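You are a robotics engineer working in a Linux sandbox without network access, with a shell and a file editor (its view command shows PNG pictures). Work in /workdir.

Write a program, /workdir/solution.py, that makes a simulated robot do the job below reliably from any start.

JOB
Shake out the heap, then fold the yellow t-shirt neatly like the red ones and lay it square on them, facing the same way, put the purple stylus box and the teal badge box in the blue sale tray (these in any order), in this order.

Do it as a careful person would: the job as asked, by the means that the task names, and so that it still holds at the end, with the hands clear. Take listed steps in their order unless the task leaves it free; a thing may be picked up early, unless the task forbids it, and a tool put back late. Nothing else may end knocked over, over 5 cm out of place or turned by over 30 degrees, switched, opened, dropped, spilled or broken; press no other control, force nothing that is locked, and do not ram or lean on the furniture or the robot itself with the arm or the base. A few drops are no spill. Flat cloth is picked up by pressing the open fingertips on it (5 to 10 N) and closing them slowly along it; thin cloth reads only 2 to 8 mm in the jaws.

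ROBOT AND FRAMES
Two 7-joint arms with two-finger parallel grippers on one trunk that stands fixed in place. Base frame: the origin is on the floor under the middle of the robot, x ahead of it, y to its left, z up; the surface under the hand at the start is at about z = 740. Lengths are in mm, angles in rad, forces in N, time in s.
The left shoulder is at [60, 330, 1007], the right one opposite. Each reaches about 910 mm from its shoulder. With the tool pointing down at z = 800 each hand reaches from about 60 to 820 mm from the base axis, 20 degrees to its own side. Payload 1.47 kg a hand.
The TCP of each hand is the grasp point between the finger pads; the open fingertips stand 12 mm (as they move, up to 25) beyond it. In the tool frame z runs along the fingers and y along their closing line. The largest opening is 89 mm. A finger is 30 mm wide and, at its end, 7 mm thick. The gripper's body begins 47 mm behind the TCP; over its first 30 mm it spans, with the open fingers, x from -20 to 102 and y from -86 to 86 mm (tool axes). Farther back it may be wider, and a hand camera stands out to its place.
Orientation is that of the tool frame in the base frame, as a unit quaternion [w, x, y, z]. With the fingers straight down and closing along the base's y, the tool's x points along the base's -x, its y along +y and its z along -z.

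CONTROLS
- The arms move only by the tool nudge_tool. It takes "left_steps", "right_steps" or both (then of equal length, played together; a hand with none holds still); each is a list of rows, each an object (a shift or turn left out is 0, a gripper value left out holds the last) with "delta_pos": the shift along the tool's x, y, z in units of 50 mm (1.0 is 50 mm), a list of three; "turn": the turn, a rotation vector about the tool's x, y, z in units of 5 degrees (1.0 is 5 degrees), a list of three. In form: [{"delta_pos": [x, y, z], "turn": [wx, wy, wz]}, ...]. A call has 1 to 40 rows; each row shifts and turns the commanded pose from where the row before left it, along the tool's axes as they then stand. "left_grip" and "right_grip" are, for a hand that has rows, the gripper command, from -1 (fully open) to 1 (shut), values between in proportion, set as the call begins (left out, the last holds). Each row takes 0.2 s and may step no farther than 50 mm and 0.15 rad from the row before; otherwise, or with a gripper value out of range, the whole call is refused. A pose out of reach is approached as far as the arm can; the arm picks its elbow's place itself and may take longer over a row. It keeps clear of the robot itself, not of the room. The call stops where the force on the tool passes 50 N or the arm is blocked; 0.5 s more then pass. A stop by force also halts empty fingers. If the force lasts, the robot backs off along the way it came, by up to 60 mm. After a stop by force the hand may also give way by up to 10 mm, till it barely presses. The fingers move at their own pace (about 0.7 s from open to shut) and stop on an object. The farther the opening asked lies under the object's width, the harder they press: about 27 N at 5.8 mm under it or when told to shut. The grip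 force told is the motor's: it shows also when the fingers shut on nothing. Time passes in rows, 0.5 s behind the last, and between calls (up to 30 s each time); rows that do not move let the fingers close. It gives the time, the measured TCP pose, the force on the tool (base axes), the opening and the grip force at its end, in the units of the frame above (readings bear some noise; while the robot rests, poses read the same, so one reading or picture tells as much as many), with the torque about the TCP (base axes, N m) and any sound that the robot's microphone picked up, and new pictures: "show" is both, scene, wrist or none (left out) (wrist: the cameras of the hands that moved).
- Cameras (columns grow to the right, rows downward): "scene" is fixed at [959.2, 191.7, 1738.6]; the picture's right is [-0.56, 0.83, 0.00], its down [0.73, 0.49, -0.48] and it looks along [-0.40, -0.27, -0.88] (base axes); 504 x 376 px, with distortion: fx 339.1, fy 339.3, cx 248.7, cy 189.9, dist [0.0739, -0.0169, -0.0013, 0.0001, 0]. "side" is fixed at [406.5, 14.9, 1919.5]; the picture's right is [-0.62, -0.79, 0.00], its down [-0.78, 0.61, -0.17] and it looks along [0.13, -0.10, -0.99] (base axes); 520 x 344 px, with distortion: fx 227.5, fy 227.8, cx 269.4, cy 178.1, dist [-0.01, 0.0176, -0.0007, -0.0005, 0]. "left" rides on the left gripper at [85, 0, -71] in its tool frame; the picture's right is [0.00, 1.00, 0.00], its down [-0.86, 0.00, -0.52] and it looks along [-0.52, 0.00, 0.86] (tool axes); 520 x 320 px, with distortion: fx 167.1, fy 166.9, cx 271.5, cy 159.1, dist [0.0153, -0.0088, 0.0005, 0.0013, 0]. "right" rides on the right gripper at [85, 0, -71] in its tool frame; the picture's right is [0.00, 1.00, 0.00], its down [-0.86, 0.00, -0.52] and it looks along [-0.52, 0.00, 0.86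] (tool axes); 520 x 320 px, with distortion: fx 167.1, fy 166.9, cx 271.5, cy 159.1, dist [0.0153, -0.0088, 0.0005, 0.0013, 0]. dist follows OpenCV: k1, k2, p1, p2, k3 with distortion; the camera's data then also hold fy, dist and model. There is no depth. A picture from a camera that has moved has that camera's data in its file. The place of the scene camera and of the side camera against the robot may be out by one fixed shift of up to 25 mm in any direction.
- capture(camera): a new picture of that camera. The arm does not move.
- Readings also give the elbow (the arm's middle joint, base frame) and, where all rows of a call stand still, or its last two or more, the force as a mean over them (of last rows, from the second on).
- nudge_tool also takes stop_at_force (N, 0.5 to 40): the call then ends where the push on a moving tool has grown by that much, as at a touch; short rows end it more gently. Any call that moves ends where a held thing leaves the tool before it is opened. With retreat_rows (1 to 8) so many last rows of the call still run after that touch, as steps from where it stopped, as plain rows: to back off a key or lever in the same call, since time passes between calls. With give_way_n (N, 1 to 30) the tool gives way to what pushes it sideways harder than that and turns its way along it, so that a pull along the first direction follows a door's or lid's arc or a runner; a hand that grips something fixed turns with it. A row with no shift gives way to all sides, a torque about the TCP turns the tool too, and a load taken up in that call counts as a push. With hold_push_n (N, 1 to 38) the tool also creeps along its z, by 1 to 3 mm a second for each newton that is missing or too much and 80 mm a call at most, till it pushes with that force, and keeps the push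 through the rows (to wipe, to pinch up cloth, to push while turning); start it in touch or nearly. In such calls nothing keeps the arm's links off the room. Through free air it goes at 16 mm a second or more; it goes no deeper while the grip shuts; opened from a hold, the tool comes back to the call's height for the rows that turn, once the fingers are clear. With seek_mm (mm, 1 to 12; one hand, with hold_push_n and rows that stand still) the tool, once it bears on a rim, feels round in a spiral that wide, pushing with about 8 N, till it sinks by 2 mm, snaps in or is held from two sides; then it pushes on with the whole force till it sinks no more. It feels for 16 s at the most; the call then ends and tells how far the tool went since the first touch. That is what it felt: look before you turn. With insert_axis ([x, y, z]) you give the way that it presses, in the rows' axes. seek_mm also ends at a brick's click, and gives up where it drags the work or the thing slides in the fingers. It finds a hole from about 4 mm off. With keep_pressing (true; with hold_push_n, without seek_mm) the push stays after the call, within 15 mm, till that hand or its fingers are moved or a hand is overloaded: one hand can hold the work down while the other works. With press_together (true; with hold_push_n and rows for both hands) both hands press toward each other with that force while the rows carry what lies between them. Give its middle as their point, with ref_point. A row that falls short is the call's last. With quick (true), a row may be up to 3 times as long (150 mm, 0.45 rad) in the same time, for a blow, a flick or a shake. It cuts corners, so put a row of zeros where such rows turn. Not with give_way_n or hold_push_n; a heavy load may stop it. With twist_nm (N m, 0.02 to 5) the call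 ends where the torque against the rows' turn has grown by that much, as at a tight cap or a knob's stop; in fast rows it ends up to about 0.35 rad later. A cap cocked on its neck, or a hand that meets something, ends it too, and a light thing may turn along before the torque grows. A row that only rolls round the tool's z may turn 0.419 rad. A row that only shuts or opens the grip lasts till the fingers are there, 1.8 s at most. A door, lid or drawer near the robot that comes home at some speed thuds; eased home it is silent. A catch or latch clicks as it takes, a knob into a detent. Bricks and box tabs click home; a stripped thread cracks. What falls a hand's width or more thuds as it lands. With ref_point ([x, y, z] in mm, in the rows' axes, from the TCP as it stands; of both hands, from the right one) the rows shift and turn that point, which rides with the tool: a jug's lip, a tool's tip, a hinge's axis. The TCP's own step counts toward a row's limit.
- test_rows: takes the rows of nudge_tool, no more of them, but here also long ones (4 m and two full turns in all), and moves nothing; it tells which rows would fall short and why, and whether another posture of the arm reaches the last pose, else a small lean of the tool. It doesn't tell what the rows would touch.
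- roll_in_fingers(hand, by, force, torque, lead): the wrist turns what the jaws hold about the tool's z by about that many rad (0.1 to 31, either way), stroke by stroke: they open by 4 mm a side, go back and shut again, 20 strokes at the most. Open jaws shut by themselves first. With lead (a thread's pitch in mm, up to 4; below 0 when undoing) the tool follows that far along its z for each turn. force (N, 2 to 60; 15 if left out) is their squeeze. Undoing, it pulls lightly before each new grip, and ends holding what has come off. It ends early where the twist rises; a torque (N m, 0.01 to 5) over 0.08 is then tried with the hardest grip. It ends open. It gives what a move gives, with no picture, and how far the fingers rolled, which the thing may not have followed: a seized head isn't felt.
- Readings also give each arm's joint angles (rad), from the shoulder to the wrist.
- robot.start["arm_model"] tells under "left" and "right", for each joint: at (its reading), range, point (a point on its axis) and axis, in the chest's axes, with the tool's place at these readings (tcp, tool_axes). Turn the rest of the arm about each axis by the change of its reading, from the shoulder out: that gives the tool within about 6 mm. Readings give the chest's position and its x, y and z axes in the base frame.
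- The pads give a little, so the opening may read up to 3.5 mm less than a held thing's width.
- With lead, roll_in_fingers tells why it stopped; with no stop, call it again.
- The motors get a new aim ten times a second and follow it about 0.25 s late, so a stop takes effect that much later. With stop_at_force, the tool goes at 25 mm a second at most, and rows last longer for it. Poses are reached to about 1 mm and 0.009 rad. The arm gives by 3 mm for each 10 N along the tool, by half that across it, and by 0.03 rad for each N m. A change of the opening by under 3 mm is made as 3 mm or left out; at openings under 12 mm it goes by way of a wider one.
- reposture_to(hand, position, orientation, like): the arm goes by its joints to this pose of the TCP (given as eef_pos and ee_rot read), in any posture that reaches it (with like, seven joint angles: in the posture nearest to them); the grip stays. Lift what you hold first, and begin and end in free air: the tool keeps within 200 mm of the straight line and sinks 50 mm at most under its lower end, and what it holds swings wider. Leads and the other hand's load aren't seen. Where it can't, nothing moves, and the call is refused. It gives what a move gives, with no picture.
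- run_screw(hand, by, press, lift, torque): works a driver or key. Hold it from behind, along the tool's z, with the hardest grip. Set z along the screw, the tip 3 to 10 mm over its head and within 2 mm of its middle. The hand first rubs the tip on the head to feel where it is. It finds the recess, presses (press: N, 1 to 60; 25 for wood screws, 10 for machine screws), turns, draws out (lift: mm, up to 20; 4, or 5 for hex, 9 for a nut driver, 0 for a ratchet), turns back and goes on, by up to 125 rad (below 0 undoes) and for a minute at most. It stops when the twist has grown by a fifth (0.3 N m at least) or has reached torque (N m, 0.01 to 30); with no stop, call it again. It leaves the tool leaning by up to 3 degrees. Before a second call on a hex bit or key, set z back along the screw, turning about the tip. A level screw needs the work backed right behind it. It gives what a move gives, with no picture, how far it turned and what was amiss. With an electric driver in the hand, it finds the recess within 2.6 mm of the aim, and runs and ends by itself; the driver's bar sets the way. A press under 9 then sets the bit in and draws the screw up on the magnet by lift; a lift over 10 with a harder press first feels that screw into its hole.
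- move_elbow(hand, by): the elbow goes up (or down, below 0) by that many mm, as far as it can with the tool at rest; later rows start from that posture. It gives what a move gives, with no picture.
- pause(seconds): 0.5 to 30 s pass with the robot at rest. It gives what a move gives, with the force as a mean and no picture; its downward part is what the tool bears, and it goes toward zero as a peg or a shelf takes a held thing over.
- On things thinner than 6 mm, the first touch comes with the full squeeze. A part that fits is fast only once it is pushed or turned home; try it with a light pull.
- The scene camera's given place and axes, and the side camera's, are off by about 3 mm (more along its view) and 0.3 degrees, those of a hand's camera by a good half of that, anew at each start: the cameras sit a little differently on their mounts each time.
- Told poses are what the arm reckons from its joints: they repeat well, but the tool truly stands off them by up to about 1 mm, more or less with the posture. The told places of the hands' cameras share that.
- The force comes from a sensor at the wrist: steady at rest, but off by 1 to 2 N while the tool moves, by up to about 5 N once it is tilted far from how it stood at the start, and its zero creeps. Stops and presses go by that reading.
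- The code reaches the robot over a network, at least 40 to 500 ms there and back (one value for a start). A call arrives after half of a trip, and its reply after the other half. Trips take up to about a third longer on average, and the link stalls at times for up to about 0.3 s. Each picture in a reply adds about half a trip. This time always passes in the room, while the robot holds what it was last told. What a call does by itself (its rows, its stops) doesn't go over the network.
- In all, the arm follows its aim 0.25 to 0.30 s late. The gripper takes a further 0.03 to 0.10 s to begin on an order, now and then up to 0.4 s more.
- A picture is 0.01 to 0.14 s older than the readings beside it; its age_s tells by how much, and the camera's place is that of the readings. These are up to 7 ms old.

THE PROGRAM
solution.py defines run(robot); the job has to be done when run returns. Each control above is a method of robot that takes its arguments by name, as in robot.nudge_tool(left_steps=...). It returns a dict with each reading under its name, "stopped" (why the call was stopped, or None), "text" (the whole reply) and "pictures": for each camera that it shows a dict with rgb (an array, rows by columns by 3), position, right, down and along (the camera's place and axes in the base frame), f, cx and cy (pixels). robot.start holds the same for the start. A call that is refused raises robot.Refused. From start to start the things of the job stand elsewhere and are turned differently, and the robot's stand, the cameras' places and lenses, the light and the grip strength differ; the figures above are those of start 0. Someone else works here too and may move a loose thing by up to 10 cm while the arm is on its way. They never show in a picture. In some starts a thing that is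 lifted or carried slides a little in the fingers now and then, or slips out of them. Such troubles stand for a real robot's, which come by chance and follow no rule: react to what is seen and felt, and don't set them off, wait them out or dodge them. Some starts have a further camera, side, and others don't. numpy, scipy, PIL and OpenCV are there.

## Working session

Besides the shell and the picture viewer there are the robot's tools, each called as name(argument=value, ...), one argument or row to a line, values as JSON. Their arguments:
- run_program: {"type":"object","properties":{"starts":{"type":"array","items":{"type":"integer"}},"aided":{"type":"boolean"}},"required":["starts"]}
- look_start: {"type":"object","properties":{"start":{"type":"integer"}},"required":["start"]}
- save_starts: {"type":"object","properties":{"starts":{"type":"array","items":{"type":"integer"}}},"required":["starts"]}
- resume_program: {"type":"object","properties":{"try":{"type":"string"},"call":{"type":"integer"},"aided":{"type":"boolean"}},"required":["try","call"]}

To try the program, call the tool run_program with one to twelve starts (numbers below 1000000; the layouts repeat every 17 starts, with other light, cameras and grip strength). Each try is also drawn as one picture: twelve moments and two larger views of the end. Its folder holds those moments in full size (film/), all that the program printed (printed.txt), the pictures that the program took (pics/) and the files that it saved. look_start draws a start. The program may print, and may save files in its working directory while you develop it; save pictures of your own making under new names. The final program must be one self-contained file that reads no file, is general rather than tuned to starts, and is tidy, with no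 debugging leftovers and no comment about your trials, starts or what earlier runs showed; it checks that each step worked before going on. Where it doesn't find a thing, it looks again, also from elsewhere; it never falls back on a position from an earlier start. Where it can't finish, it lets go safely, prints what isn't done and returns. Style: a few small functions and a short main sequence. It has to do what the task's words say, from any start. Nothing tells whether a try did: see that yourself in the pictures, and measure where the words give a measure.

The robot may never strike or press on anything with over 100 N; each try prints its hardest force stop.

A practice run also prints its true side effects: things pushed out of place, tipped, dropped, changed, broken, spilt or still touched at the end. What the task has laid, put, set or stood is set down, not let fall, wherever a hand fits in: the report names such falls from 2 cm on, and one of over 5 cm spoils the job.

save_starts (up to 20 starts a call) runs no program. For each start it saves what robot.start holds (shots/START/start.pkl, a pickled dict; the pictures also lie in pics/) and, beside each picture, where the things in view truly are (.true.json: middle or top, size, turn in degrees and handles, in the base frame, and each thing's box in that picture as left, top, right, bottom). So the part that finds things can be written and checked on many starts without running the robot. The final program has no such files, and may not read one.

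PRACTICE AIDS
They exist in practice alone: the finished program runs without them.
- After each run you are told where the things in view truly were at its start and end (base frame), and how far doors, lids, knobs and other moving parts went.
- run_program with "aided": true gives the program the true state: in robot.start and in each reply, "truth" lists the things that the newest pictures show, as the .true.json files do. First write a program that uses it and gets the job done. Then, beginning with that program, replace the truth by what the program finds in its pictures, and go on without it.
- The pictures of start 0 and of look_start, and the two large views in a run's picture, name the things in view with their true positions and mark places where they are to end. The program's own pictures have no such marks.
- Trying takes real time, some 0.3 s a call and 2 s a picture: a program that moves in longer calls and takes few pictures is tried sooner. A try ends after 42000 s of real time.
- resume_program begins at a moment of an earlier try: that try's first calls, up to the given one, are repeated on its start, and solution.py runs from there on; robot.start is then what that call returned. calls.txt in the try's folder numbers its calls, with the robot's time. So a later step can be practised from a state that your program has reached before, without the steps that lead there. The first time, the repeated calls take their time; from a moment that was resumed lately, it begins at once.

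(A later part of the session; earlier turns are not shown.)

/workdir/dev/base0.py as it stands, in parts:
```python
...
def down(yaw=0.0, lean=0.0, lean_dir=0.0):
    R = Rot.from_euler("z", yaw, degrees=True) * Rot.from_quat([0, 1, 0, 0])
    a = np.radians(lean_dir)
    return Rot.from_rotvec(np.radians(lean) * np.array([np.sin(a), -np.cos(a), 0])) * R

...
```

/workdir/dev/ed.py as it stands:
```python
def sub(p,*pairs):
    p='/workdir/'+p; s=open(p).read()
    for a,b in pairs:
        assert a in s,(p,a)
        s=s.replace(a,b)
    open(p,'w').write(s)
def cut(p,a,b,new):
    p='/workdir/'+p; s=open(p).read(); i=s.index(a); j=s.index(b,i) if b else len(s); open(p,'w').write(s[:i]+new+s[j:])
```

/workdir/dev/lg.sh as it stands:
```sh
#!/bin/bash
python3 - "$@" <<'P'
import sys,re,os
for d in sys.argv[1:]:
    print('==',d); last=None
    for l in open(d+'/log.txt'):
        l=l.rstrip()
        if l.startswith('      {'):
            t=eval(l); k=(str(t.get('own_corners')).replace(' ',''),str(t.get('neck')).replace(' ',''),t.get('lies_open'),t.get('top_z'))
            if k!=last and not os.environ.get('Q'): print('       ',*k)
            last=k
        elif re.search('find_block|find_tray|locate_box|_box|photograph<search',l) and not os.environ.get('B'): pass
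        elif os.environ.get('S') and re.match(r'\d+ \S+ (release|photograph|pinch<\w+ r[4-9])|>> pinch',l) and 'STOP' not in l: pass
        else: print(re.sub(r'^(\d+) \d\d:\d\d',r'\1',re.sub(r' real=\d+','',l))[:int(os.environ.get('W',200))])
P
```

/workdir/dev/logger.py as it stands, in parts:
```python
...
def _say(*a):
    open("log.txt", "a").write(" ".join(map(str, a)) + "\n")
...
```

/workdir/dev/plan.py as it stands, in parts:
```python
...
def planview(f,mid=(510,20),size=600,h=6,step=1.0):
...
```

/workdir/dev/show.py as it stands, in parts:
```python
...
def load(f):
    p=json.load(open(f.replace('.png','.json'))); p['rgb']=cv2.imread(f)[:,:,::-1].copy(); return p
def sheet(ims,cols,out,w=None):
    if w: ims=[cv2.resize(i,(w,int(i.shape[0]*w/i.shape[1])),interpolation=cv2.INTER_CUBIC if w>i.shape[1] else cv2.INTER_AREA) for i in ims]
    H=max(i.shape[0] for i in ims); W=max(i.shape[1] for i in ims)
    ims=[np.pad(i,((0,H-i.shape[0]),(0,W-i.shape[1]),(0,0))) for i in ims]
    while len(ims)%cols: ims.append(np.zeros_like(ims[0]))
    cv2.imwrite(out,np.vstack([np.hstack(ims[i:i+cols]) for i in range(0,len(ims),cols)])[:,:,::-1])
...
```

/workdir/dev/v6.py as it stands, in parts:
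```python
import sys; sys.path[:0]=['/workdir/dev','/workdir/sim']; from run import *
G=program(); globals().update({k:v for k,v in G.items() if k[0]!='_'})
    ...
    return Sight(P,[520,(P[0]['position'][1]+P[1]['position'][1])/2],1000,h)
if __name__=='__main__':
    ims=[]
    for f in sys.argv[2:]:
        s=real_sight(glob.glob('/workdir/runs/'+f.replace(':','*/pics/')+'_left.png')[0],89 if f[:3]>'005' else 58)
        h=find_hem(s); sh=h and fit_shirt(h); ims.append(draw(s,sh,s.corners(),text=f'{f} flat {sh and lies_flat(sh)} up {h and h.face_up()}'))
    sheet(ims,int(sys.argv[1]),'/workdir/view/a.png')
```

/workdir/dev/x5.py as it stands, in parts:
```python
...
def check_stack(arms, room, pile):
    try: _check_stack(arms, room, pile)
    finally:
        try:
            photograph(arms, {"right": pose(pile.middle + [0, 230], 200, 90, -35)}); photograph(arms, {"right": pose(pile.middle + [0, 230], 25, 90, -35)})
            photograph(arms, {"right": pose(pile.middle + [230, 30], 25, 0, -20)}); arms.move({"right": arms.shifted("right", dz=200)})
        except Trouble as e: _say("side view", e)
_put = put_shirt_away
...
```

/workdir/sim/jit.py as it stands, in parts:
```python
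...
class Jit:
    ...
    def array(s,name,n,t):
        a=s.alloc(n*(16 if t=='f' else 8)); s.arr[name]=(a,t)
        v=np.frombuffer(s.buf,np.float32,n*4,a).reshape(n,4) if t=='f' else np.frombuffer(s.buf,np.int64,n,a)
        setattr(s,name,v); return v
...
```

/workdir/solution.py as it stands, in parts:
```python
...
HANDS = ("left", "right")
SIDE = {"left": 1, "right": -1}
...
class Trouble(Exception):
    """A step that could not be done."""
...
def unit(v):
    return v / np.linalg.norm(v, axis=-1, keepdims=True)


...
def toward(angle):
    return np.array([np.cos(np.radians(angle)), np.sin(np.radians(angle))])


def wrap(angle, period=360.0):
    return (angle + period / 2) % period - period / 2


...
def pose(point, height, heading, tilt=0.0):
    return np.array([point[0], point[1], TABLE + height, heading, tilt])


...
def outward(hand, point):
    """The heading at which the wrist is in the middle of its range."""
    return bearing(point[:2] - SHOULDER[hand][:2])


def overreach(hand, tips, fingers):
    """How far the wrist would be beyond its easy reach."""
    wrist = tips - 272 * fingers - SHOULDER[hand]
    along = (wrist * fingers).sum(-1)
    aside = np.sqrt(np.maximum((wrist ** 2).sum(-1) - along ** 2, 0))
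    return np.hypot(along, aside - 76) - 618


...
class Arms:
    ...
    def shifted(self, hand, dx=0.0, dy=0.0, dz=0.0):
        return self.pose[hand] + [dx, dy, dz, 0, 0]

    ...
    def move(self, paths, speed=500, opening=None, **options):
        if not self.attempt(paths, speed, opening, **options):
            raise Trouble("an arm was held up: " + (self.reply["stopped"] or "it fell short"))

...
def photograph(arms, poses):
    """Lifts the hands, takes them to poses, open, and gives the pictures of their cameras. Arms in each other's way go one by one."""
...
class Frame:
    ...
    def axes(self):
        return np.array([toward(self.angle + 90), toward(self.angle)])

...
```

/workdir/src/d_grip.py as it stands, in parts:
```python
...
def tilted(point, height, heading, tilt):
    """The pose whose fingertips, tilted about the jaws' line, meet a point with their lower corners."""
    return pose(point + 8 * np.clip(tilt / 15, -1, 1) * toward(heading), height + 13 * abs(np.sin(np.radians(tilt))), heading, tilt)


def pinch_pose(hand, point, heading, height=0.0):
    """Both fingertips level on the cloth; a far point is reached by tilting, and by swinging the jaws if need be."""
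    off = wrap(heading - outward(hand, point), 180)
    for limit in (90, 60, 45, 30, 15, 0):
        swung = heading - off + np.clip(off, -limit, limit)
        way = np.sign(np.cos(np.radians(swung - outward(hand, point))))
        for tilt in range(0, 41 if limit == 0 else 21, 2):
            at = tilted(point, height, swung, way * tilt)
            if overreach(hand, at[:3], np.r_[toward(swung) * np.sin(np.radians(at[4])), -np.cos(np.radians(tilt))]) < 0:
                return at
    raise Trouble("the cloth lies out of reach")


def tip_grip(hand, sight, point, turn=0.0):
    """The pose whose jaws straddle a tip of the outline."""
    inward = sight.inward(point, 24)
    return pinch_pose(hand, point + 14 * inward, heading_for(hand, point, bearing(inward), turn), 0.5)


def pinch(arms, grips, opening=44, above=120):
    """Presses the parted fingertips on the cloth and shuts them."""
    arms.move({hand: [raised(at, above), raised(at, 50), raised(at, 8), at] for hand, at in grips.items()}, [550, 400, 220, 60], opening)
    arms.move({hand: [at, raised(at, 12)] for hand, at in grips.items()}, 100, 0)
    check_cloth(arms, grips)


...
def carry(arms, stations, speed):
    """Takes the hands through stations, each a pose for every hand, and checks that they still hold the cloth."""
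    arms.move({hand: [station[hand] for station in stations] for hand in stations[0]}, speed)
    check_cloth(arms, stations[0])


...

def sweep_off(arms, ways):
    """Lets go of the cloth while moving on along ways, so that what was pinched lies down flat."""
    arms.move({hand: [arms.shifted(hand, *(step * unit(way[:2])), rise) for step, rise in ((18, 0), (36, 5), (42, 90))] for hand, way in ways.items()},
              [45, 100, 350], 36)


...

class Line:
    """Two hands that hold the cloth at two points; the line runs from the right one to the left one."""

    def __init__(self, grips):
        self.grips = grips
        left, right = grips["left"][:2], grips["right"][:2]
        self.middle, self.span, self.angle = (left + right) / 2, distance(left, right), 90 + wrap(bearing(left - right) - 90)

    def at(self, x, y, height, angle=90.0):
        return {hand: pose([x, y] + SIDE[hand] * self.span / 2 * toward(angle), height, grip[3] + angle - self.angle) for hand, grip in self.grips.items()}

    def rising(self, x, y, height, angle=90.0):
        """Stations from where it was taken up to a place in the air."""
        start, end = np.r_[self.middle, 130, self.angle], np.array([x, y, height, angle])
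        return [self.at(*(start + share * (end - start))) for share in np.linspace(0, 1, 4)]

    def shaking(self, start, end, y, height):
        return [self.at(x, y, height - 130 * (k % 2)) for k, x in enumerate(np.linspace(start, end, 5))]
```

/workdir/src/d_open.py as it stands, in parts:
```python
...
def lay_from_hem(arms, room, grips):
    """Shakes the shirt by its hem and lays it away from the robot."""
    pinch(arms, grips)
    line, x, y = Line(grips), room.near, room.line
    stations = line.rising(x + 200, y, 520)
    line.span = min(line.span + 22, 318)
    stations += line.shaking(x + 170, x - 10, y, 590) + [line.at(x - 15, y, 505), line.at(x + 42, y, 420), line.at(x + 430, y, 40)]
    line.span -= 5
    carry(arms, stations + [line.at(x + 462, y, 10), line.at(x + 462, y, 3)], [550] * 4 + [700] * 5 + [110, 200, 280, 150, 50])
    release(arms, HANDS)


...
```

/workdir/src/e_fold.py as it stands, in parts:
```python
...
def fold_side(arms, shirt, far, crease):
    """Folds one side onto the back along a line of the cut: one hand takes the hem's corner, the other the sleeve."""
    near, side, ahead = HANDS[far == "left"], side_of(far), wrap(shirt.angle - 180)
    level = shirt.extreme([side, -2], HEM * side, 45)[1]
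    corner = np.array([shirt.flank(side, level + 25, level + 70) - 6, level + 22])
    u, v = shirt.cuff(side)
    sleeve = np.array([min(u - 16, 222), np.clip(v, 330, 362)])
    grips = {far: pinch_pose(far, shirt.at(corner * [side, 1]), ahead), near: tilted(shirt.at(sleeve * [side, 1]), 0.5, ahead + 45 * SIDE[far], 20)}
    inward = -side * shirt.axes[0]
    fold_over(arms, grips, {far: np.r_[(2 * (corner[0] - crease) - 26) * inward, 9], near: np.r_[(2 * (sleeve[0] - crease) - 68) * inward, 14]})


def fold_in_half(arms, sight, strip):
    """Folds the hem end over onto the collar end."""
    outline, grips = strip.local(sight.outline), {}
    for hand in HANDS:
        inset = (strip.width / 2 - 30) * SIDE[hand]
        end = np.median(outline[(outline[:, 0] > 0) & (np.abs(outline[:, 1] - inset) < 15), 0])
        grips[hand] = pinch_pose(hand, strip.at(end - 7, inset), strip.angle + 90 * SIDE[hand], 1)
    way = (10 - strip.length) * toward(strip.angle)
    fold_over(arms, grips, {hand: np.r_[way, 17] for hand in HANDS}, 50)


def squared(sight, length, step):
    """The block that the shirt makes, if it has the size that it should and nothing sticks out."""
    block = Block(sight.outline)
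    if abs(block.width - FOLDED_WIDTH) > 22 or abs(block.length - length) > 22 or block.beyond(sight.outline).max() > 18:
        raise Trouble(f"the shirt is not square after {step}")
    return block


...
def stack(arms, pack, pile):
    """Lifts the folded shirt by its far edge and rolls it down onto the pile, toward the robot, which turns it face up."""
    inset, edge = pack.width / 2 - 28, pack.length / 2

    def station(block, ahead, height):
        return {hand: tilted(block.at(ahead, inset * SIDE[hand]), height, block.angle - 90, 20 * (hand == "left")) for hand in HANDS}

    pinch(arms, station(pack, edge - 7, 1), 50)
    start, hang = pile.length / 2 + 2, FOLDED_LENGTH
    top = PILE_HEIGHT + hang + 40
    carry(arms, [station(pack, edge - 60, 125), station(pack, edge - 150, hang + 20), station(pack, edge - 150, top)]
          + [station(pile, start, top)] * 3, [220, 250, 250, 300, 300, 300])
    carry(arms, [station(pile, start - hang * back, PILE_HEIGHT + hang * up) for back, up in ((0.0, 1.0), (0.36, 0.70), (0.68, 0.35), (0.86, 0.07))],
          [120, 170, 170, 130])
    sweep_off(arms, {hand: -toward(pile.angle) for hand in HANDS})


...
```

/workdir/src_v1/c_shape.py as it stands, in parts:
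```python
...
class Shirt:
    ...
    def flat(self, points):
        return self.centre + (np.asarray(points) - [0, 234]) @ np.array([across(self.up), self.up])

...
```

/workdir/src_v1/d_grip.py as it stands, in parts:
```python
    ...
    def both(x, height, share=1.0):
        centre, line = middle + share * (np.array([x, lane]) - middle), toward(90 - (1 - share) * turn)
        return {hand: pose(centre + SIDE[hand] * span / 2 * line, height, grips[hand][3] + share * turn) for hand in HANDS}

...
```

```bash
cd /workdir; for d in runs/011_start10 runs/012_start19; do grep -E '^[0-9]+ ' $d/log.txt | sed -n '1p;$p' | cut -c1-60; ls $d/pics | grep png | tr '\n' ' '; echo; done; S=1 W=160 dev/lg.sh runs/011_start10 runs/012_start19
```

```text
1 18:38 unwind r0 t=136.8 real=5 L[451,330,1050] F[0,0,0] w8
33 18:59 check_stack<put_shirt_away r2 t=227.4 real=5 R[635,
060_left.png 060_right.png 064_right.png 065_left.png 066_left.png 068_left.png 068_right.png 074_left.png 074_right.png 080_left.png 080_right.png 087_left.png 087_right.png 088_right.png 097_right.png 098_right.png 099_right.png 100_right.png 
1 19:01 unwind r0 t=3.6 real=9 L[450,330,1050] F[0,0,0] w88.
77 19:37 photograph<look_down r3 t=192.4 real=5 L[597,423,10
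000_left.png 000_right.png 000_scene.png 000_side.png 004_right.png 005_left.png 006_left.png 007_left.png 007_right.png 010_right.png 018_left.png 018_right.png 028_left.png 028_right.png 036_left.png 036_right.png 043_left.png 043_right.png 050_left.png 050_right.png 057_left.png 057_right.png 058_right.png 068_right.png 069_right.png 070_right.png 071_right.png 074_left.png 075_left.png 076_left.png 077_left.png 086_left.png 087_left.png 088_left.png 089_left.png 091_left.png 092_left.png 100_left.png 101_left.png 
== runs/011_start10
1 unwind r0 t=136.8 L[451,330,1050] F[0,0,0] w88.3 R[460,-104,1149] F[0,0,0] w88.7
        [[740,198,748],[736,-138,756],[372,-160,741],[370,283,745]] [274,20,742] 0.94 761
2 unwind r0 t=139.1 L[451,329,1050] F[0,0,0] w88.3 R[450,-329,1050] F[0,0,0] w88.7
<< find_pile block [ 399. -369.] 1.4 216x197
<< find_shirt sight [505.  26.] area 173 hidden 0 ink 0
<< find_hem shirt [739.  33.] 181.4 score 0.57 flat False print False cuffs [261. 358.] [224. 351.]
<< fit_shirt shirt [738.  23.] 180.9 score 0.66 flat True print False cuffs [267. 359.] [217. 349.]
<< fit_shirt shirt [738.  23.] 180.9 score 0.66 flat True print False cuffs [267. 359.] [217. 349.]
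<< shake_out shirt [738.  23.] 180.9 score 0.66 flat True print False cuffs [267. 359.] [217. 349.]
>> fold_side  shirt [738.  23.] 180.9 score 0.66 flat True print False cuffs [267. 359.] [217. 349.] right 104
        [[740,198,748],[738,-134,754],[373,-160,741],[370,283,745]] [275,20,742] 0.94 757
8 pinch<fold_over r2 t=157.7 L[393,-183,781] F[0,0,0] w6.8 R[720,-144,776] F[0,0,0] w2.5
        [[749,178,747],[736,-144,767],[374,-165,748],[380,278,745]] [275,14,742] 0.94 774
9 carry<fold_over r5 t=160.3 L[390,-56,783] F[0,0,0] w6.8 R[717,-44,774] F[-1,0,1] w2.5
        [[750,178,747],[734,-44,766],[369,-38,756],[380,278,745]] [271,19,742] 0.77 776
10 sweep_off<fold_over r5 t=162.1 L[390,-14,872] F[0,0,0] w35.9 R[714,-3,863] F[0,0,-1] w35.5
        [[750,179,747],[737,-22,755],[369,-16,757],[380,278,745]] [270,19,742] 0.77 790
<< fit_shirt shirt [739.   6.] 178.2 score 0.41 flat False print False cuffs [264. 352.] [104. 297.]
>> fold_side  shirt [739.   6.] 178.2 score 0.41 flat False print False cuffs [264. 352.] [104. 297.] left 107
        [[750,178,747],[737,-22,755],[369,-16,757],[380,281,741]] [270,19,742] 0.77 790
13 pinch<fold_over r2 t=171.2 L[725,172,778] F[-1,0,0] w3.2 R[391,237,780] F[1,0,0] w3.2
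        [[749,174,758],[743,1,755],[377,-10,758],[392,259,743]] [277,22,742] 0.73 790
14 carry<fold_over r7 t=173.4 L[721,81,775] F[-1,0,0] w3.2 R[386,74,782] F[1,0,0] w3.2
        [[746,82,756],[743,1,755],[377,-10,758],[383,95,754]] [277,22,742] 0.54 790
15 sweep_off<fold_over r5 t=175.3 L[717,39,864] F[0,0,0] w36.5 R[385,33,872] F[0,0,0] w36.5
        [[743,53,755],[743,1,755],[377,-10,758],[375,87,749]] [277,22,742] 0.55 790
squared folding its sides block [514.  26.] -1.3 467x208 out 10
>> fold_in_half  block [514.  26.] -1.3 467x208
        [[743,53,754],[743,0,755],[377,-10,758],[375,87,749]] [277,22,742] 0.55 790
18 pinch<fold_over r2 t=184.9 L[740,93,781] F[0,0,0] w4.0 R[741,-53,781] F[0,0,0] w3.2
        [[751,57,777],[765,-16,771],[396,-8,758],[395,89,749]] [296,25,742] 0.54 790
19 carry<fold_over r17 t=189.2 L[284,104,786] F[0,0,0] w4.0 R[285,-44,786] F[0,0,0] w3.2
        [[291,67,784],[285,-5,782],[373,-6,757],[365,90,748]] [276,20,742] 0.26 785
20 sweep_off<fold_over r5 t=191.7 L[242,105,876] F[0,0,0] w35.9 R[244,-43,876] F[0,0,0] w36.5
        [[249,65,742],[247,-6,742],[375,-5,757],[366,90,749]] [276,19,742] 0.29 778
squared folding it in half block [374.  35.] 1.5 235x211 out 11
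<< find_pile block [ 398. -368.] -0.8 216x197
>> stack  block [374.  35.] 1.5 235x211 block [ 398. -368.] -0.8 216x197
        [[250,65,742],[251,-6,742],[377,-5,757],[368,90,749]] [278,19,742] 0.28 776
24 pinch<stack r2 t=201.1 L[483,116,781] F[0,-1,1] w6.8 R[485,-39,778] F[0,1,1] w6.8
        [[270,70,742],[270,-3,742],[393,-3,758],[386,92,749]] [295,22,742] 0.27 778
25 carry<stack r19 t=205.6 L[504,-287,1077] F[0,-1,0] w6.8 R[507,-448,1075] F[0,1,0] w6.8
        [[490,-327,831],[486,-434,826],[498,-421,931],[512,-316,916]] [494,-377,838] 0.09 1073
26 carry<stack r13 t=209.1 L[310,-288,827] F[0,0,1] w6.8 R[310,-445,823] F[0,1,3] w6.8
        [[496,-317,788],[483,-436,786],[410,-417,812],[434,-302,798]] [514,-378,783] 0.27 822
27 sweep_off<stack r5 t=211.6 L[268,-287,916] F[0,0,0] w35.5 R[268,-445,911] F[0,0,0] w35.5
        [[495,-317,787],[484,-437,787],[398,-416,810],[429,-304,800]] [504,-382,783] 0.29 821
>> check_stack   block [ 398. -368.] -0.8 216x197
28 check_stack<check_stack r10 t=215.2 L[400,499,1095] F[0,0,0] w35.5
squared laying it on the pile block [ 387. -370.] 0.0 234x217 out 8
33 check_stack<put_shirt_away r2 t=227.4 R[635,-339,986] F[0,0,0] w88.3
EXIT shirt done
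== runs/012_start19
1 unwind r0 t=3.6 L[450,330,1050] F[0,0,0] w88.9 R[542,-86,1012] F[0,0,0] w88.9
        [[705,-348,742],[783,-353,741],[769,-475,741],[744,-288,743]] [855,-452,742] 0.17 867
2 unwind r0 t=7.3 L[450,330,1050] F[0,0,0] w88.9 R[450,-330,1050] F[0,0,0] w88.9
<< find_pile block [ 455. -369.] 4.3 212x196
7 find_shirt<shake_out r4 t=16.5 L[401,505,1094] F[0,0,0] w88.9
<< find_shirt sight [ 781. -376.] area 29 hidden 0 ink 0
>> trail
9 trail<shake_out r1 t=19.9 L[400,507,1095] F[0,0,0] w88.9
        [[705,-348,742],[783,-353,741],[769,-475,741],[746,-289,741]] [856,-452,742] 0.17 862
11 pinch<trail r2 t=24.2 R[710,-289,777] F[0,0,0] w4.9
        [[704,-348,742],[783,-353,742],[769,-475,741],[740,-293,742]] [856,-452,742] 0.17 863
12 carry<trail r31 t=31.9 R[555,251,780] F[0,0,0] w4.2
        [[528,37,742],[690,-126,741],[659,-166,741],[543,206,741]] [661,65,750] 0.32 789
        [[528,37,742],[690,-126,741],[659,-166,741],[543,200,741]] [661,65,750] 0.32 789
<< trail ([557,256] False)
<< find_shirt sight [615.  41.] area 55 hidden 0 ink 197
>> spread   ([657,-172] [553,270])
        [[528,37,742],[690,-126,741],[661,-165,741],[543,200,741]] [661,65,750] 0.32 789
16 pinch<spread r2 t=41.0 L[561,258,777] F[0,0,0] w6.5 R[660,-158,777] F[0,0,0] w4.2
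        [[528,37,742],[688,-129,743],[658,-165,759],[546,210,741]] [661,65,750] 0.31 789
17 carry<spread r8 t=44.1 L[656,252,1261] F[0,0,0] w6.5 R[655,-182,1263] F[0,0,0] w3.4
        [[661,247,976],[673,-88,950],[660,-186,1244],[678,235,1200]] [723,42,1117] 0.18 1267
18 spread<shake_out r19 t=46.3 L[656,274,1260] F[0,-2,0] w6.5 R[655,-204,1262] F[0,2,0] w3.4 STOP stopped in row 7 (right hand): the force on the tool changed b
        [[658,250,976],[675,-79,958],[660,-208,1244],[672,250,1199]] [695,40,1130] 0.14 1267
19 carry<spread r21 t=51.9 L[396,258,776] F[0,0,0] w6.5 R[396,-188,774] F[0,0,0] w3.4
        [[663,255,743],[698,-67,742],[393,-195,755],[441,245,745]] [540,37,746] 0.59 777
        [[663,255,743],[698,-67,742],[407,-197,753],[445,242,746]] [540,38,746] 0.6 771
<< spread ([397,-185] True)
<< find_shirt sight [528.  73.] area 107 hidden 0 ink 1313
<< find_hem shirt [676.  99.] 185.9 score 0.38 flat False print True cuffs [189. 267.] [274. 299.]
<< fit_shirt shirt [680.  98.] 185.4 score 0.41 flat False print True cuffs [188. 273.] [275. 301.]
>> lay_from_hem   {left:[655,244,740,-84,0] right:[685,-48,740,96,0]}
        [[662,256,746],[699,-69,742],[407,-197,753],[445,242,747]] [540,38,746] 0.61 771
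23 pinch<lay_from_hem r2 t=64.8 L[653,247,779] F[0,0,0] w4.2 R[685,-52,775] F[0,0,0] w3.0
        [[652,259,761],[687,-68,751],[422,-195,752],[464,241,746]] [562,39,746] 0.57 774
24 carry<lay_from_hem r37 t=73.1 L[774,184,770] F[0,-1,1] w4.2 R[774,-135,770] F[0,2,4] w3.0
        [[777,195,752],[779,-150,745],[449,-156,747],[442,204,741]] [337,13,742] 0.9 766
        [[804,194,742],[798,-147,743],[449,-157,747],[444,203,741]] [338,13,742] 0.94 766
<< find_shirt sight [570.  20.] area 167 hidden 0 ink 0
<< find_hem shirt [800.  22.] 179.7 score 0.62 flat True print False cuffs [212. 312.] [220. 340.]
<< fit_shirt shirt [800.  19.] 179.9 score 0.64 flat True print False cuffs [217. 312.] [215. 341.]
<< fit_shirt shirt [800.  19.] 179.9 score 0.64 flat True print False cuffs [217. 312.] [215. 341.]
<< shake_out shirt [800.  19.] 179.9 score 0.64 flat True print False cuffs [217. 312.] [215. 341.]
>> fold_side  shirt [800.  19.] 179.9 score 0.64 flat True print False cuffs [217. 312.] [215. 341.] right 104
        [[804,194,742],[797,-149,747],[451,-157,741],[444,203,741]] [338,13,742] 0.94 766
28 pinch<fold_over r2 t=83.1 L[458,-179,780] F[0,0,0] w6.1 R[777,-155,778] F[0,0,0] w2.3
        [[810,173,742],[802,-155,759],[443,-163,751],[455,199,741]] [340,8,742] 0.92 776
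29 carry<fold_over r5 t=85.5 L[459,-57,783] F[0,0,0] w6.1 R[775,-52,774] F[0,0,1] w2.3
        [[810,173,742],[802,-52,758],[443,-41,754],[455,199,741]] [338,10,742] 0.73 781
30 sweep_off<fold_over r5 t=87.9 L[458,-14,874] F[0,0,0] w36.1 R[774,-11,862] F[-1,0,0] w35.7
        [[807,180,742],[802,-29,763],[443,-30,753],[455,199,741]] [338,10,742] 0.73 787
<< fit_shirt shirt [803.   6.] 179.3 score 0.41 flat False print False cuffs [221. 307.] [ 97. 309.]
>> fold_side  shirt [803.   6.] 179.3 score 0.41 flat False print False cuffs [221. 307.] [ 97. 309.] left 112
        [[806,180,742],[802,-29,763],[443,-30,753],[457,198,741]] [338,11,742] 0.73 787
33 pinch<fold_over r2 t=94.5 L[783,174,781] F[0,0,0] w3.0 R[477,211,777] F[0,0,0] w6.1
        [[808,177,752],[809,-18,754],[447,-22,753],[462,196,742]] [342,16,742] 0.71 787
34 carry<fold_over r5 t=96.3 L[780,94,778] F[0,0,1] w3.0 R[475,94,780] F[0,0,1] w6.1
        [[808,96,750],[809,-18,754],[446,-23,753],[458,84,746]] [339,12,742] 0.55 787
35 sweep_off<fold_over r5 t=98.2 L[778,53,867] F[0,0,0] w36.1 R[474,53,870] F[0,0,0] w36.1
        [[806,74,761],[809,-18,755],[446,-23,753],[448,67,761]] [338,11,742] 0.55 787
squared folding its sides block [574.  25.] 0.4 462x211 out 10
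>> fold_in_half  block [574.  25.] 0.4 462x211
37 pinch<fold_over r12 t=103.4 L[797,105,772] F[0,0,1] w49.8 R[798,-53,772] F[-1,0,6] w50.9
        [[807,76,750],[810,-18,754],[446,-23,753],[448,67,761]] [338,11,742] 0.55 787
38 pinch<fold_over r2 t=105.4 L[796,105,782] F[0,-2,0] w4.9 R[796,-51,779] F[0,3,0] w6.8
        [[810,89,758],[813,-32,758],[451,-25,753],[456,66,761]] [344,11,742] 0.54 787
39 carry<fold_over r17 t=109.4 L[344,101,788] F[0,-2,0] w4.9 R[345,-54,786] F[0,3,1] w6.8
        [[358,86,766],[364,-35,765],[430,-26,754],[426,62,760]] [328,14,741] 0.25 784
40 sweep_off<fold_over r5 t=111.2 L[302,100,878] F[0,0,0] w36.1 R[303,-55,876] F[0,0,0] w35.7
        [[267,94,741],[326,-22,772],[417,-32,754],[421,56,759]] [319,17,742] 0.28 788
squared folding it in half block [410.  14.] -4.8 207x207 out 48
<< find_pile block [ 455. -365.] 3.6 211x191
>> stack  block [410.  14.] -4.8 207x207 block [ 455. -365.] 3.6 211x191
        [[268,95,740],[329,-21,771],[419,-31,753],[423,56,759]] [321,17,742] 0.28 791
44 pinch<stack r2 t=121.0 L[512,84,783] F[0,-1,0] w7.6 R[499,-72,778] F[0,2,2] w6.8
        [[289,94,742],[350,-23,770],[435,-33,754],[444,55,761]] [340,14,742] 0.25 789
45 carry<stack r19 t=125.5 L[554,-276,1076] F[0,-1,-1] w7.6 R[566,-435,1078] F[0,2,0] w6.8
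        [[545,-310,826],[536,-417,813],[563,-400,963],[540,-340,962]] [591,-364,862] 0.09 1084
46 carry<stack r13 t=128.7 L[362,-293,828] F[0,0,3] w7.6 R[368,-449,826] F[0,1,2] w6.8
        [[551,-281,789],[538,-416,784],[433,-402,795],[427,-340,786]] [539,-367,804] 0.25 829
47 sweep_off<stack r5 t=131.0 L[319,-297,916] F[0,0,0] w35.7 R[326,-450,915] F[0,0,0] w36.1
        [[551,-281,789],[538,-416,784],[433,-402,795],[428,-340,786]] [537,-366,805] 0.28 827
>> check_stack   block [ 455. -365.] 3.6 211x191
48 check_stack<check_stack r10 t=133.6 L[398,505,1099] F[1,-1,0] w35.7
squared laying it on the pile block [ 436. -366.] 4.8 229x217 out 6
53 check_stack<put_shirt_away r2 t=144.5 R[686,-338,990] F[0,0,-1] w88.9
```

```bash
cd /workdir; cat > dev/be.py <<'E'
import sys,re; sys.path[:0]=['/workdir/dev']; from plan import *
def row(d):
    log=open(d+'/log.txt').read(); px,py=map(float,re.findall(r'find_pile block \[ *(\S+) +(\S+)\]',log)[-1]); y=float(re.findall(r'shake_out shirt \[ *\S+ +(\S+?)\]',log)[-1])
    F=sorted(os.path.basename(f) for f in glob.glob(d+'/pics/*_right.png')); both=[f for f in F if os.path.exists(d+'/pics/'+f.replace('right','left'))]; after=[f for f in F if f>both[-1]]
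    ims=[planview(d+'/pics/'+f.replace('right','left'),(px+110,y),570,6,1.5) for f in both[-4:]]
    side=[f for f in after if load(d+'/pics/'+f)['along'][2]>-0.9]; top=[f for f in after if f not in side]
    ims.append(planview(d+'/pics/'+top[-1],(px,py),330,55,330/380))
    for f in side[1:]: ims.append(cv2.resize(load(d+'/pics/'+f)['rgb'][40:230,175:365],None,fx=2,fy=2,interpolation=cv2.INTER_CUBIC))
    return ims
if __name__=='__main__':
    R=[row(glob.glob('/workdir/runs/'+d+'*')[0]) for d in sys.argv[1:]]; n=4 if max(map(len,R))>5 else 5
    sheet([im for r in R for im in r+[r[0]*0]*(-len(r)%n)],n,'/workdir/view/a.png')
E
python3 dev/be.py 011 012
```

```text
(no output)
```

View /workdir/view/a.png

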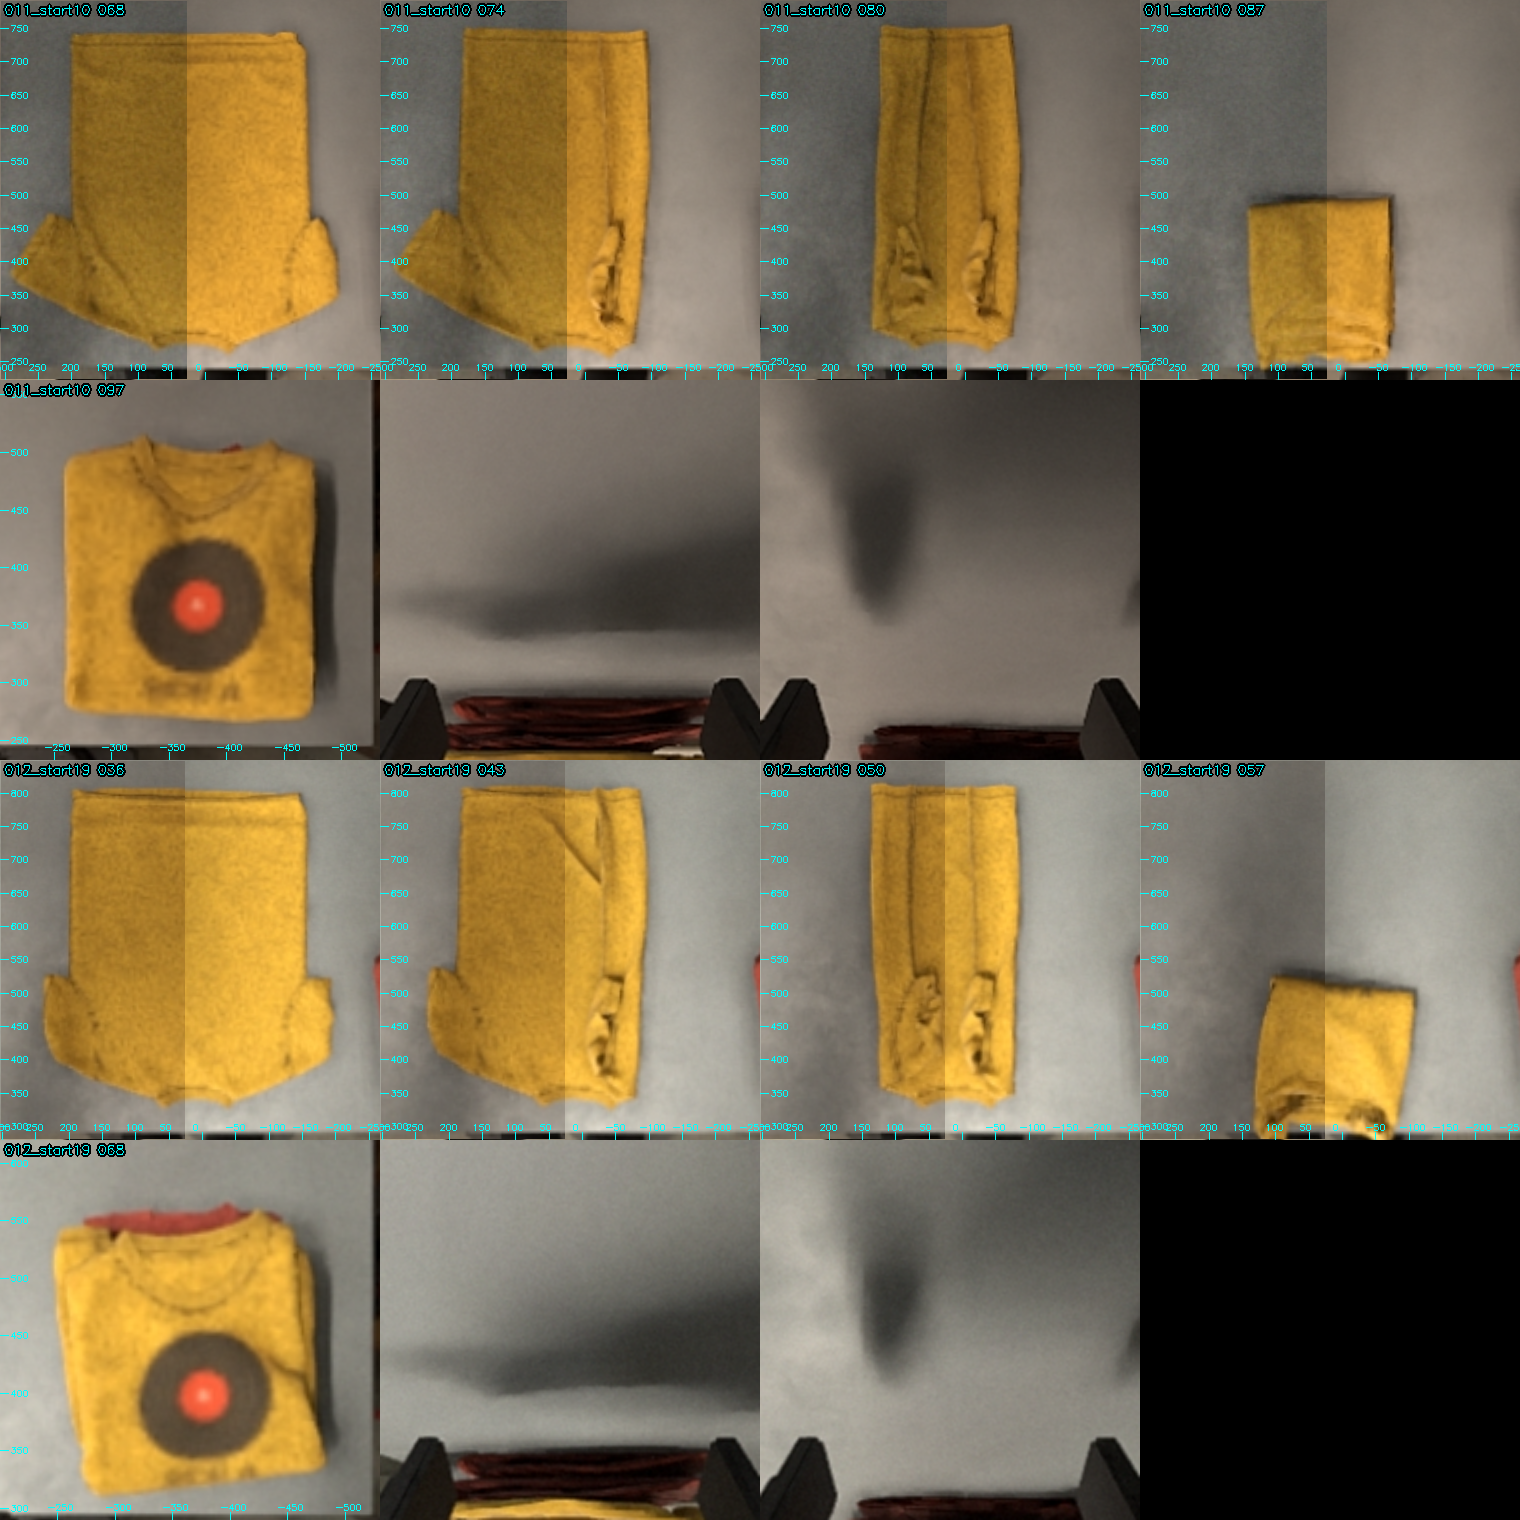

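```bash
cd /workdir; cat > /tmp/d3.py <<'E'
import sys; sys.path[:0]=['/workdir/dev']; from plan import *
ims=[]
for d,N in(('011_start10',('098','099','100')),('012_start19',('069','070','071'))):
    for n in N: ims.append(lab(cv2.resize(load(f'/workdir/runs/{d}/pics/{n}_right.png')['rgb'][::-1,::-1][0:170,140:360].copy(),None,fx=2.5,fy=2.5,interpolation=cv2.INTER_CUBIC),d+n))
    f=[f for f in sorted(glob.glob(f'/workdir/runs/{d}/film/*.png'))][-1]; ims.append(cv2.resize(cv2.imread(f)[...,::-1][90:185,130:252],(550,425),interpolation=cv2.INTER_CUBIC))
sheet(ims,4,'/workdir/view/a.png')
E
python3 /tmp/d3.py; grep -h "'corners'" runs/011*/log.txt | tail -1;  grep -h "'corners'" runs/012*/log.txt | tail -1; grep -h "'corners'" runs/010_start10/log.txt | tail -1; grep -h '>> pinch' runs/012*/log.txt | tail -4
```

```text
      {'centre': [380,-368,796],'corners': [[284,-263,797],[274,-468,804],[493,-475,795],[496,-269,798]],'top_z': 821,'own_corners': [[495,-317,787],[484,-437,787],[398,-416,810],[429,-304,800]],'lies_open': 0.29,'neck': [504,-382,783]}
      {'centre': [424,-369,794],'corners': [[545,-250,793],[321,-275,796],[337,-480,796],[533,-457,793]],'top_z': 827,'own_corners': [[551,-281,789],[538,-416,784],[433,-402,795],[428,-340,786]],'lies_open': 0.28,'neck': [537,-366,805]}
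      {'centre': [394,-374,796],'corners': [[299,-265,797],[283,-469,813],[531,-472,763],[541,-301,778]],'top_z': 823,'own_corners': [[474,-328,785],[441,-414,783],[440,-406,805],[471,-302,792]],'lies_open': 0.29,'neck': [530,-400,761]}
>> pinch  {right:[783,-150,743,0,12] left:[464,-186,745,-45,20]} 44
>> pinch  {left:[789,172,743,-1,12] right:[482,220,745,44,20]} 44
>> pinch  {left:[805,100,745,163,-20] right:[807,-45,747,-159,-26]} 50
>> pinch  {left:[511,74,745,-95,20] right:[499,-69,741,-95,0]} 50
```

View /workdir/view/a.png

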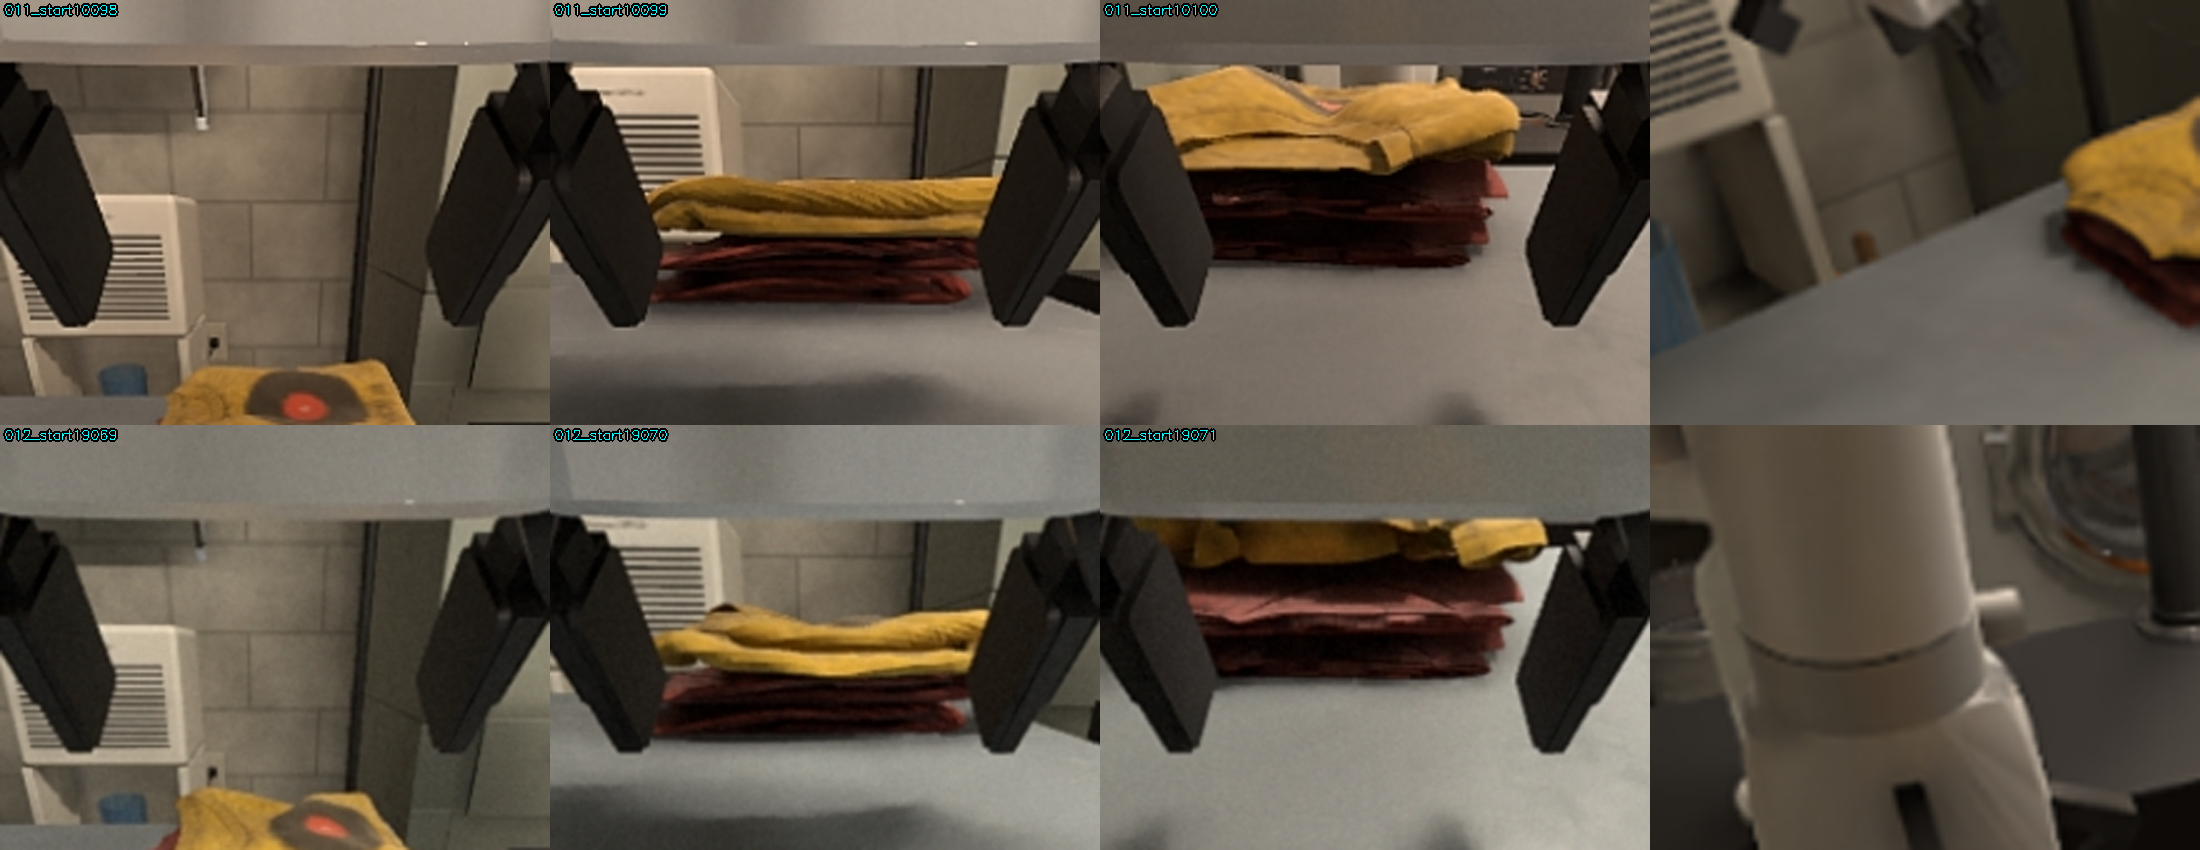

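```bash
cd /workdir; PYTHONPATH=dev python3 - <<'E'
from ed import *
cut('src/d_grip.py','def pinch_pose(','def tip_grip(','''def pinch_pose(hand, point, heading, height=0.0):
    """Both fingertips level on the cloth; a far point is reached by tilting, and by swinging the jaws as little as need be."""
    out = outward(hand, point)
    off = wrap(heading - out, 180)
    swings = [heading - off + np.clip(off, -limit, limit) for limit in range(90, -1, -5)]
    choices = [(swung, tilt * np.sign(np.cos(np.radians(swung - out)))) for swung in swings for tilt in range(0, 27, 2)]
    for swung, tilt in choices + [(out, tilt) for tilt in range(28, 45, 2)]:
        at = tilted(point, height, swung, tilt)
        if overreach(hand, at[:3], np.r_[toward(swung) * np.sin(np.radians(tilt)), -np.cos(np.radians(tilt))]) < 0:
            return at
    raise Trouble("the cloth lies out of reach")


''')
cut('src/d_grip.py','def sweep_off(','class Line','''def sweep_off(arms, sweeps):
    """Lets go of the cloth while each hand moves on by its sweep, so that what was pinched lies down flat."""
    arms.move({hand: [arms.shifted(hand, *18 * unit(sweep)), arms.shifted(hand, *sweep, 4), arms.shifted(hand, *1.15 * sweep, 90)] for hand, sweep in sweeps.items()},
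              [45, 100, 350], 36)


def fold_over(arms, grips, direction, ways, opening=44):
    """Carries pinched cloth over in an arc and lays it down. Each hand's way is (length, height at its end, sweep)."""
    pinch(arms, grips, opening)
    carry(arms, [{hand: grips[hand] + [*share * length * direction, rise + 0.36 * length * abs(np.sin(np.pi * share)) ** 0.8, 0, 0]
                  for hand, (length, rise, _) in ways.items()} for share in np.linspace(0.2, 1, 5)], 220)
    sweep_off(arms, {hand: sweep * direction for hand, (_, _, sweep) in ways.items()})


''')
cut('src/e_fold.py','    inward = -side','def fold_in_half','''    fold_over(arms, grips, -side * shirt.axes[0], {far: (2 * (corner[0] - crease) - 26, 9, 36), near: (2 * (sleeve[0] - crease) - 68, 13, 72)})


''')
cut('src/e_fold.py','    way = (10 -','def squared','''    fold_over(arms, grips, -toward(strip.angle), {hand: (strip.length - 14, 17, 36) for hand in HANDS}, 50)


''')
sub('src/e_fold.py',('sweep_off(arms, {hand: -toward(pile.angle) for','sweep_off(arms, {hand: -34 * toward(pile.angle) for'),('pile.length / 2 + 2,','pile.length / 2 + 7,'))
sub('src/d_open.py',('line.at(x + 430, y, 40)','line.at(x + 424, y, 40)'),('line.at(x + 462, y, 10), line.at(x + 462, y, 3)','line.at(x + 455, y, 10), line.at(x + 455, y, 3)'))
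cut('dev/x5.py','            photograph(arms, {"right": pose(pile.middle + [0, 230], 200','        except Trouble as e: _say("side','''            photograph(arms, {"right": pose(pile.middle + [0, 250], 50, 90, -12)}); photograph(arms, {"right": pose(pile.middle + [235, 40], 50, 0, -5)}); arms.move({"right": arms.shifted("right", dz=200)})
''')
sub('dev/be.py',("for f in side[1:]: ims.append(cv2.resize(load(d+'/pics/'+f)['rgb'][40:230,175:365],","for f in side: ims.append(cv2.resize(load(d+'/pics/'+f)['rgb'][::-1,::-1][0:190,155:345].copy(),"))
E
cat src/?_*.py dev/logger.py dev/x5.py > solution.py; python3 - <<'E'
import sys; sys.path[:0]=['/workdir/dev']; from v6 import *
for x in (680,720,740,760,780,800):
    print(x,[pinch_pose(h,np.array([x,25+74*SIDE[h]]),90*SIDE[h],1).round().astype(int).tolist() for h in HANDS])
E
```

```text
680 [[680, 99, 741, 90, 0], [680, -49, 741, -90, 0]]
720 [[720, 97, 742, 90, -4], [720, -41, 745, -90, -18]]
740 [[740, 91, 746, 90, -24], [741, -41, 746, -98, -24]]
760 [[762, 91, 746, 102, -24], [762, -41, 747, -108, -26]]
780 [[783, 92, 747, 112, -26], [784, -42, 747, -124, -26]]
800 [[805, 93, 747, 128, -26], [806, -44, 747, -144, -26]]
```

resume_program(
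  try="012_start19",
  call=26,
  aided=true,
)

```text
start 19: the program ran to its end; ended at 141 s after 26 calls; force stops 0; side effects: none; picture: runs/013_start19/film.png
truly, at the start (base frame, mm): yellow t-shirt middle [781.0, -376.0, 775.0], its own corners (two of the hem, then the upper outer ends) [[705.0, -348.0, 742.0], [783.0, -353.0, 741.0], [769.0, -475.0, 741.0], [744.0, -288.0, 743.0]], the middle of its top edge [855.0, -452.0, 742.0], 17% lying open; purple stylus box middle [603.0, 420.0, 761.0], turned -87.0 degrees; sale tray top [723.0, 420.0, 753.0], turned -90.0 degrees; teal badge box middle [523.0, 474.0, 763.0], turned -73.0 degrees; folded red t-shirt middle [462.0, -362.0, 771.0], turned -86.0 degrees; folded red t-shirt middle [475.0, -367.0, 750.0], turned -88.0 degrees; sale board middle [643.0, 420.0, 744.0], turned -90.0 degrees
truly, at the end (base frame, mm): yellow t-shirt middle [437.0, 19.0, 752.0], its own corners (two of the hem, then the upper outer ends) [[291.0, 73.0, 742.0], [284.0, -20.0, 741.0], [435.0, 0.0, 762.0], [442.0, 62.0, 760.0]], the middle of its top edge [337.0, 19.0, 742.0], 31% lying open; purple stylus box middle [603.0, 420.0, 761.0], turned -87.0 degrees; sale tray top [723.0, 420.0, 753.0], turned -90.0 degrees; teal badge box middle [523.0, 474.0, 763.0], turned -73.0 degrees; folded red t-shirt middle [462.0, -362.0, 771.0], turned -86.0 degrees; folded red t-shirt middle [475.0, -367.0, 750.0], turned -88.0 degrees
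```

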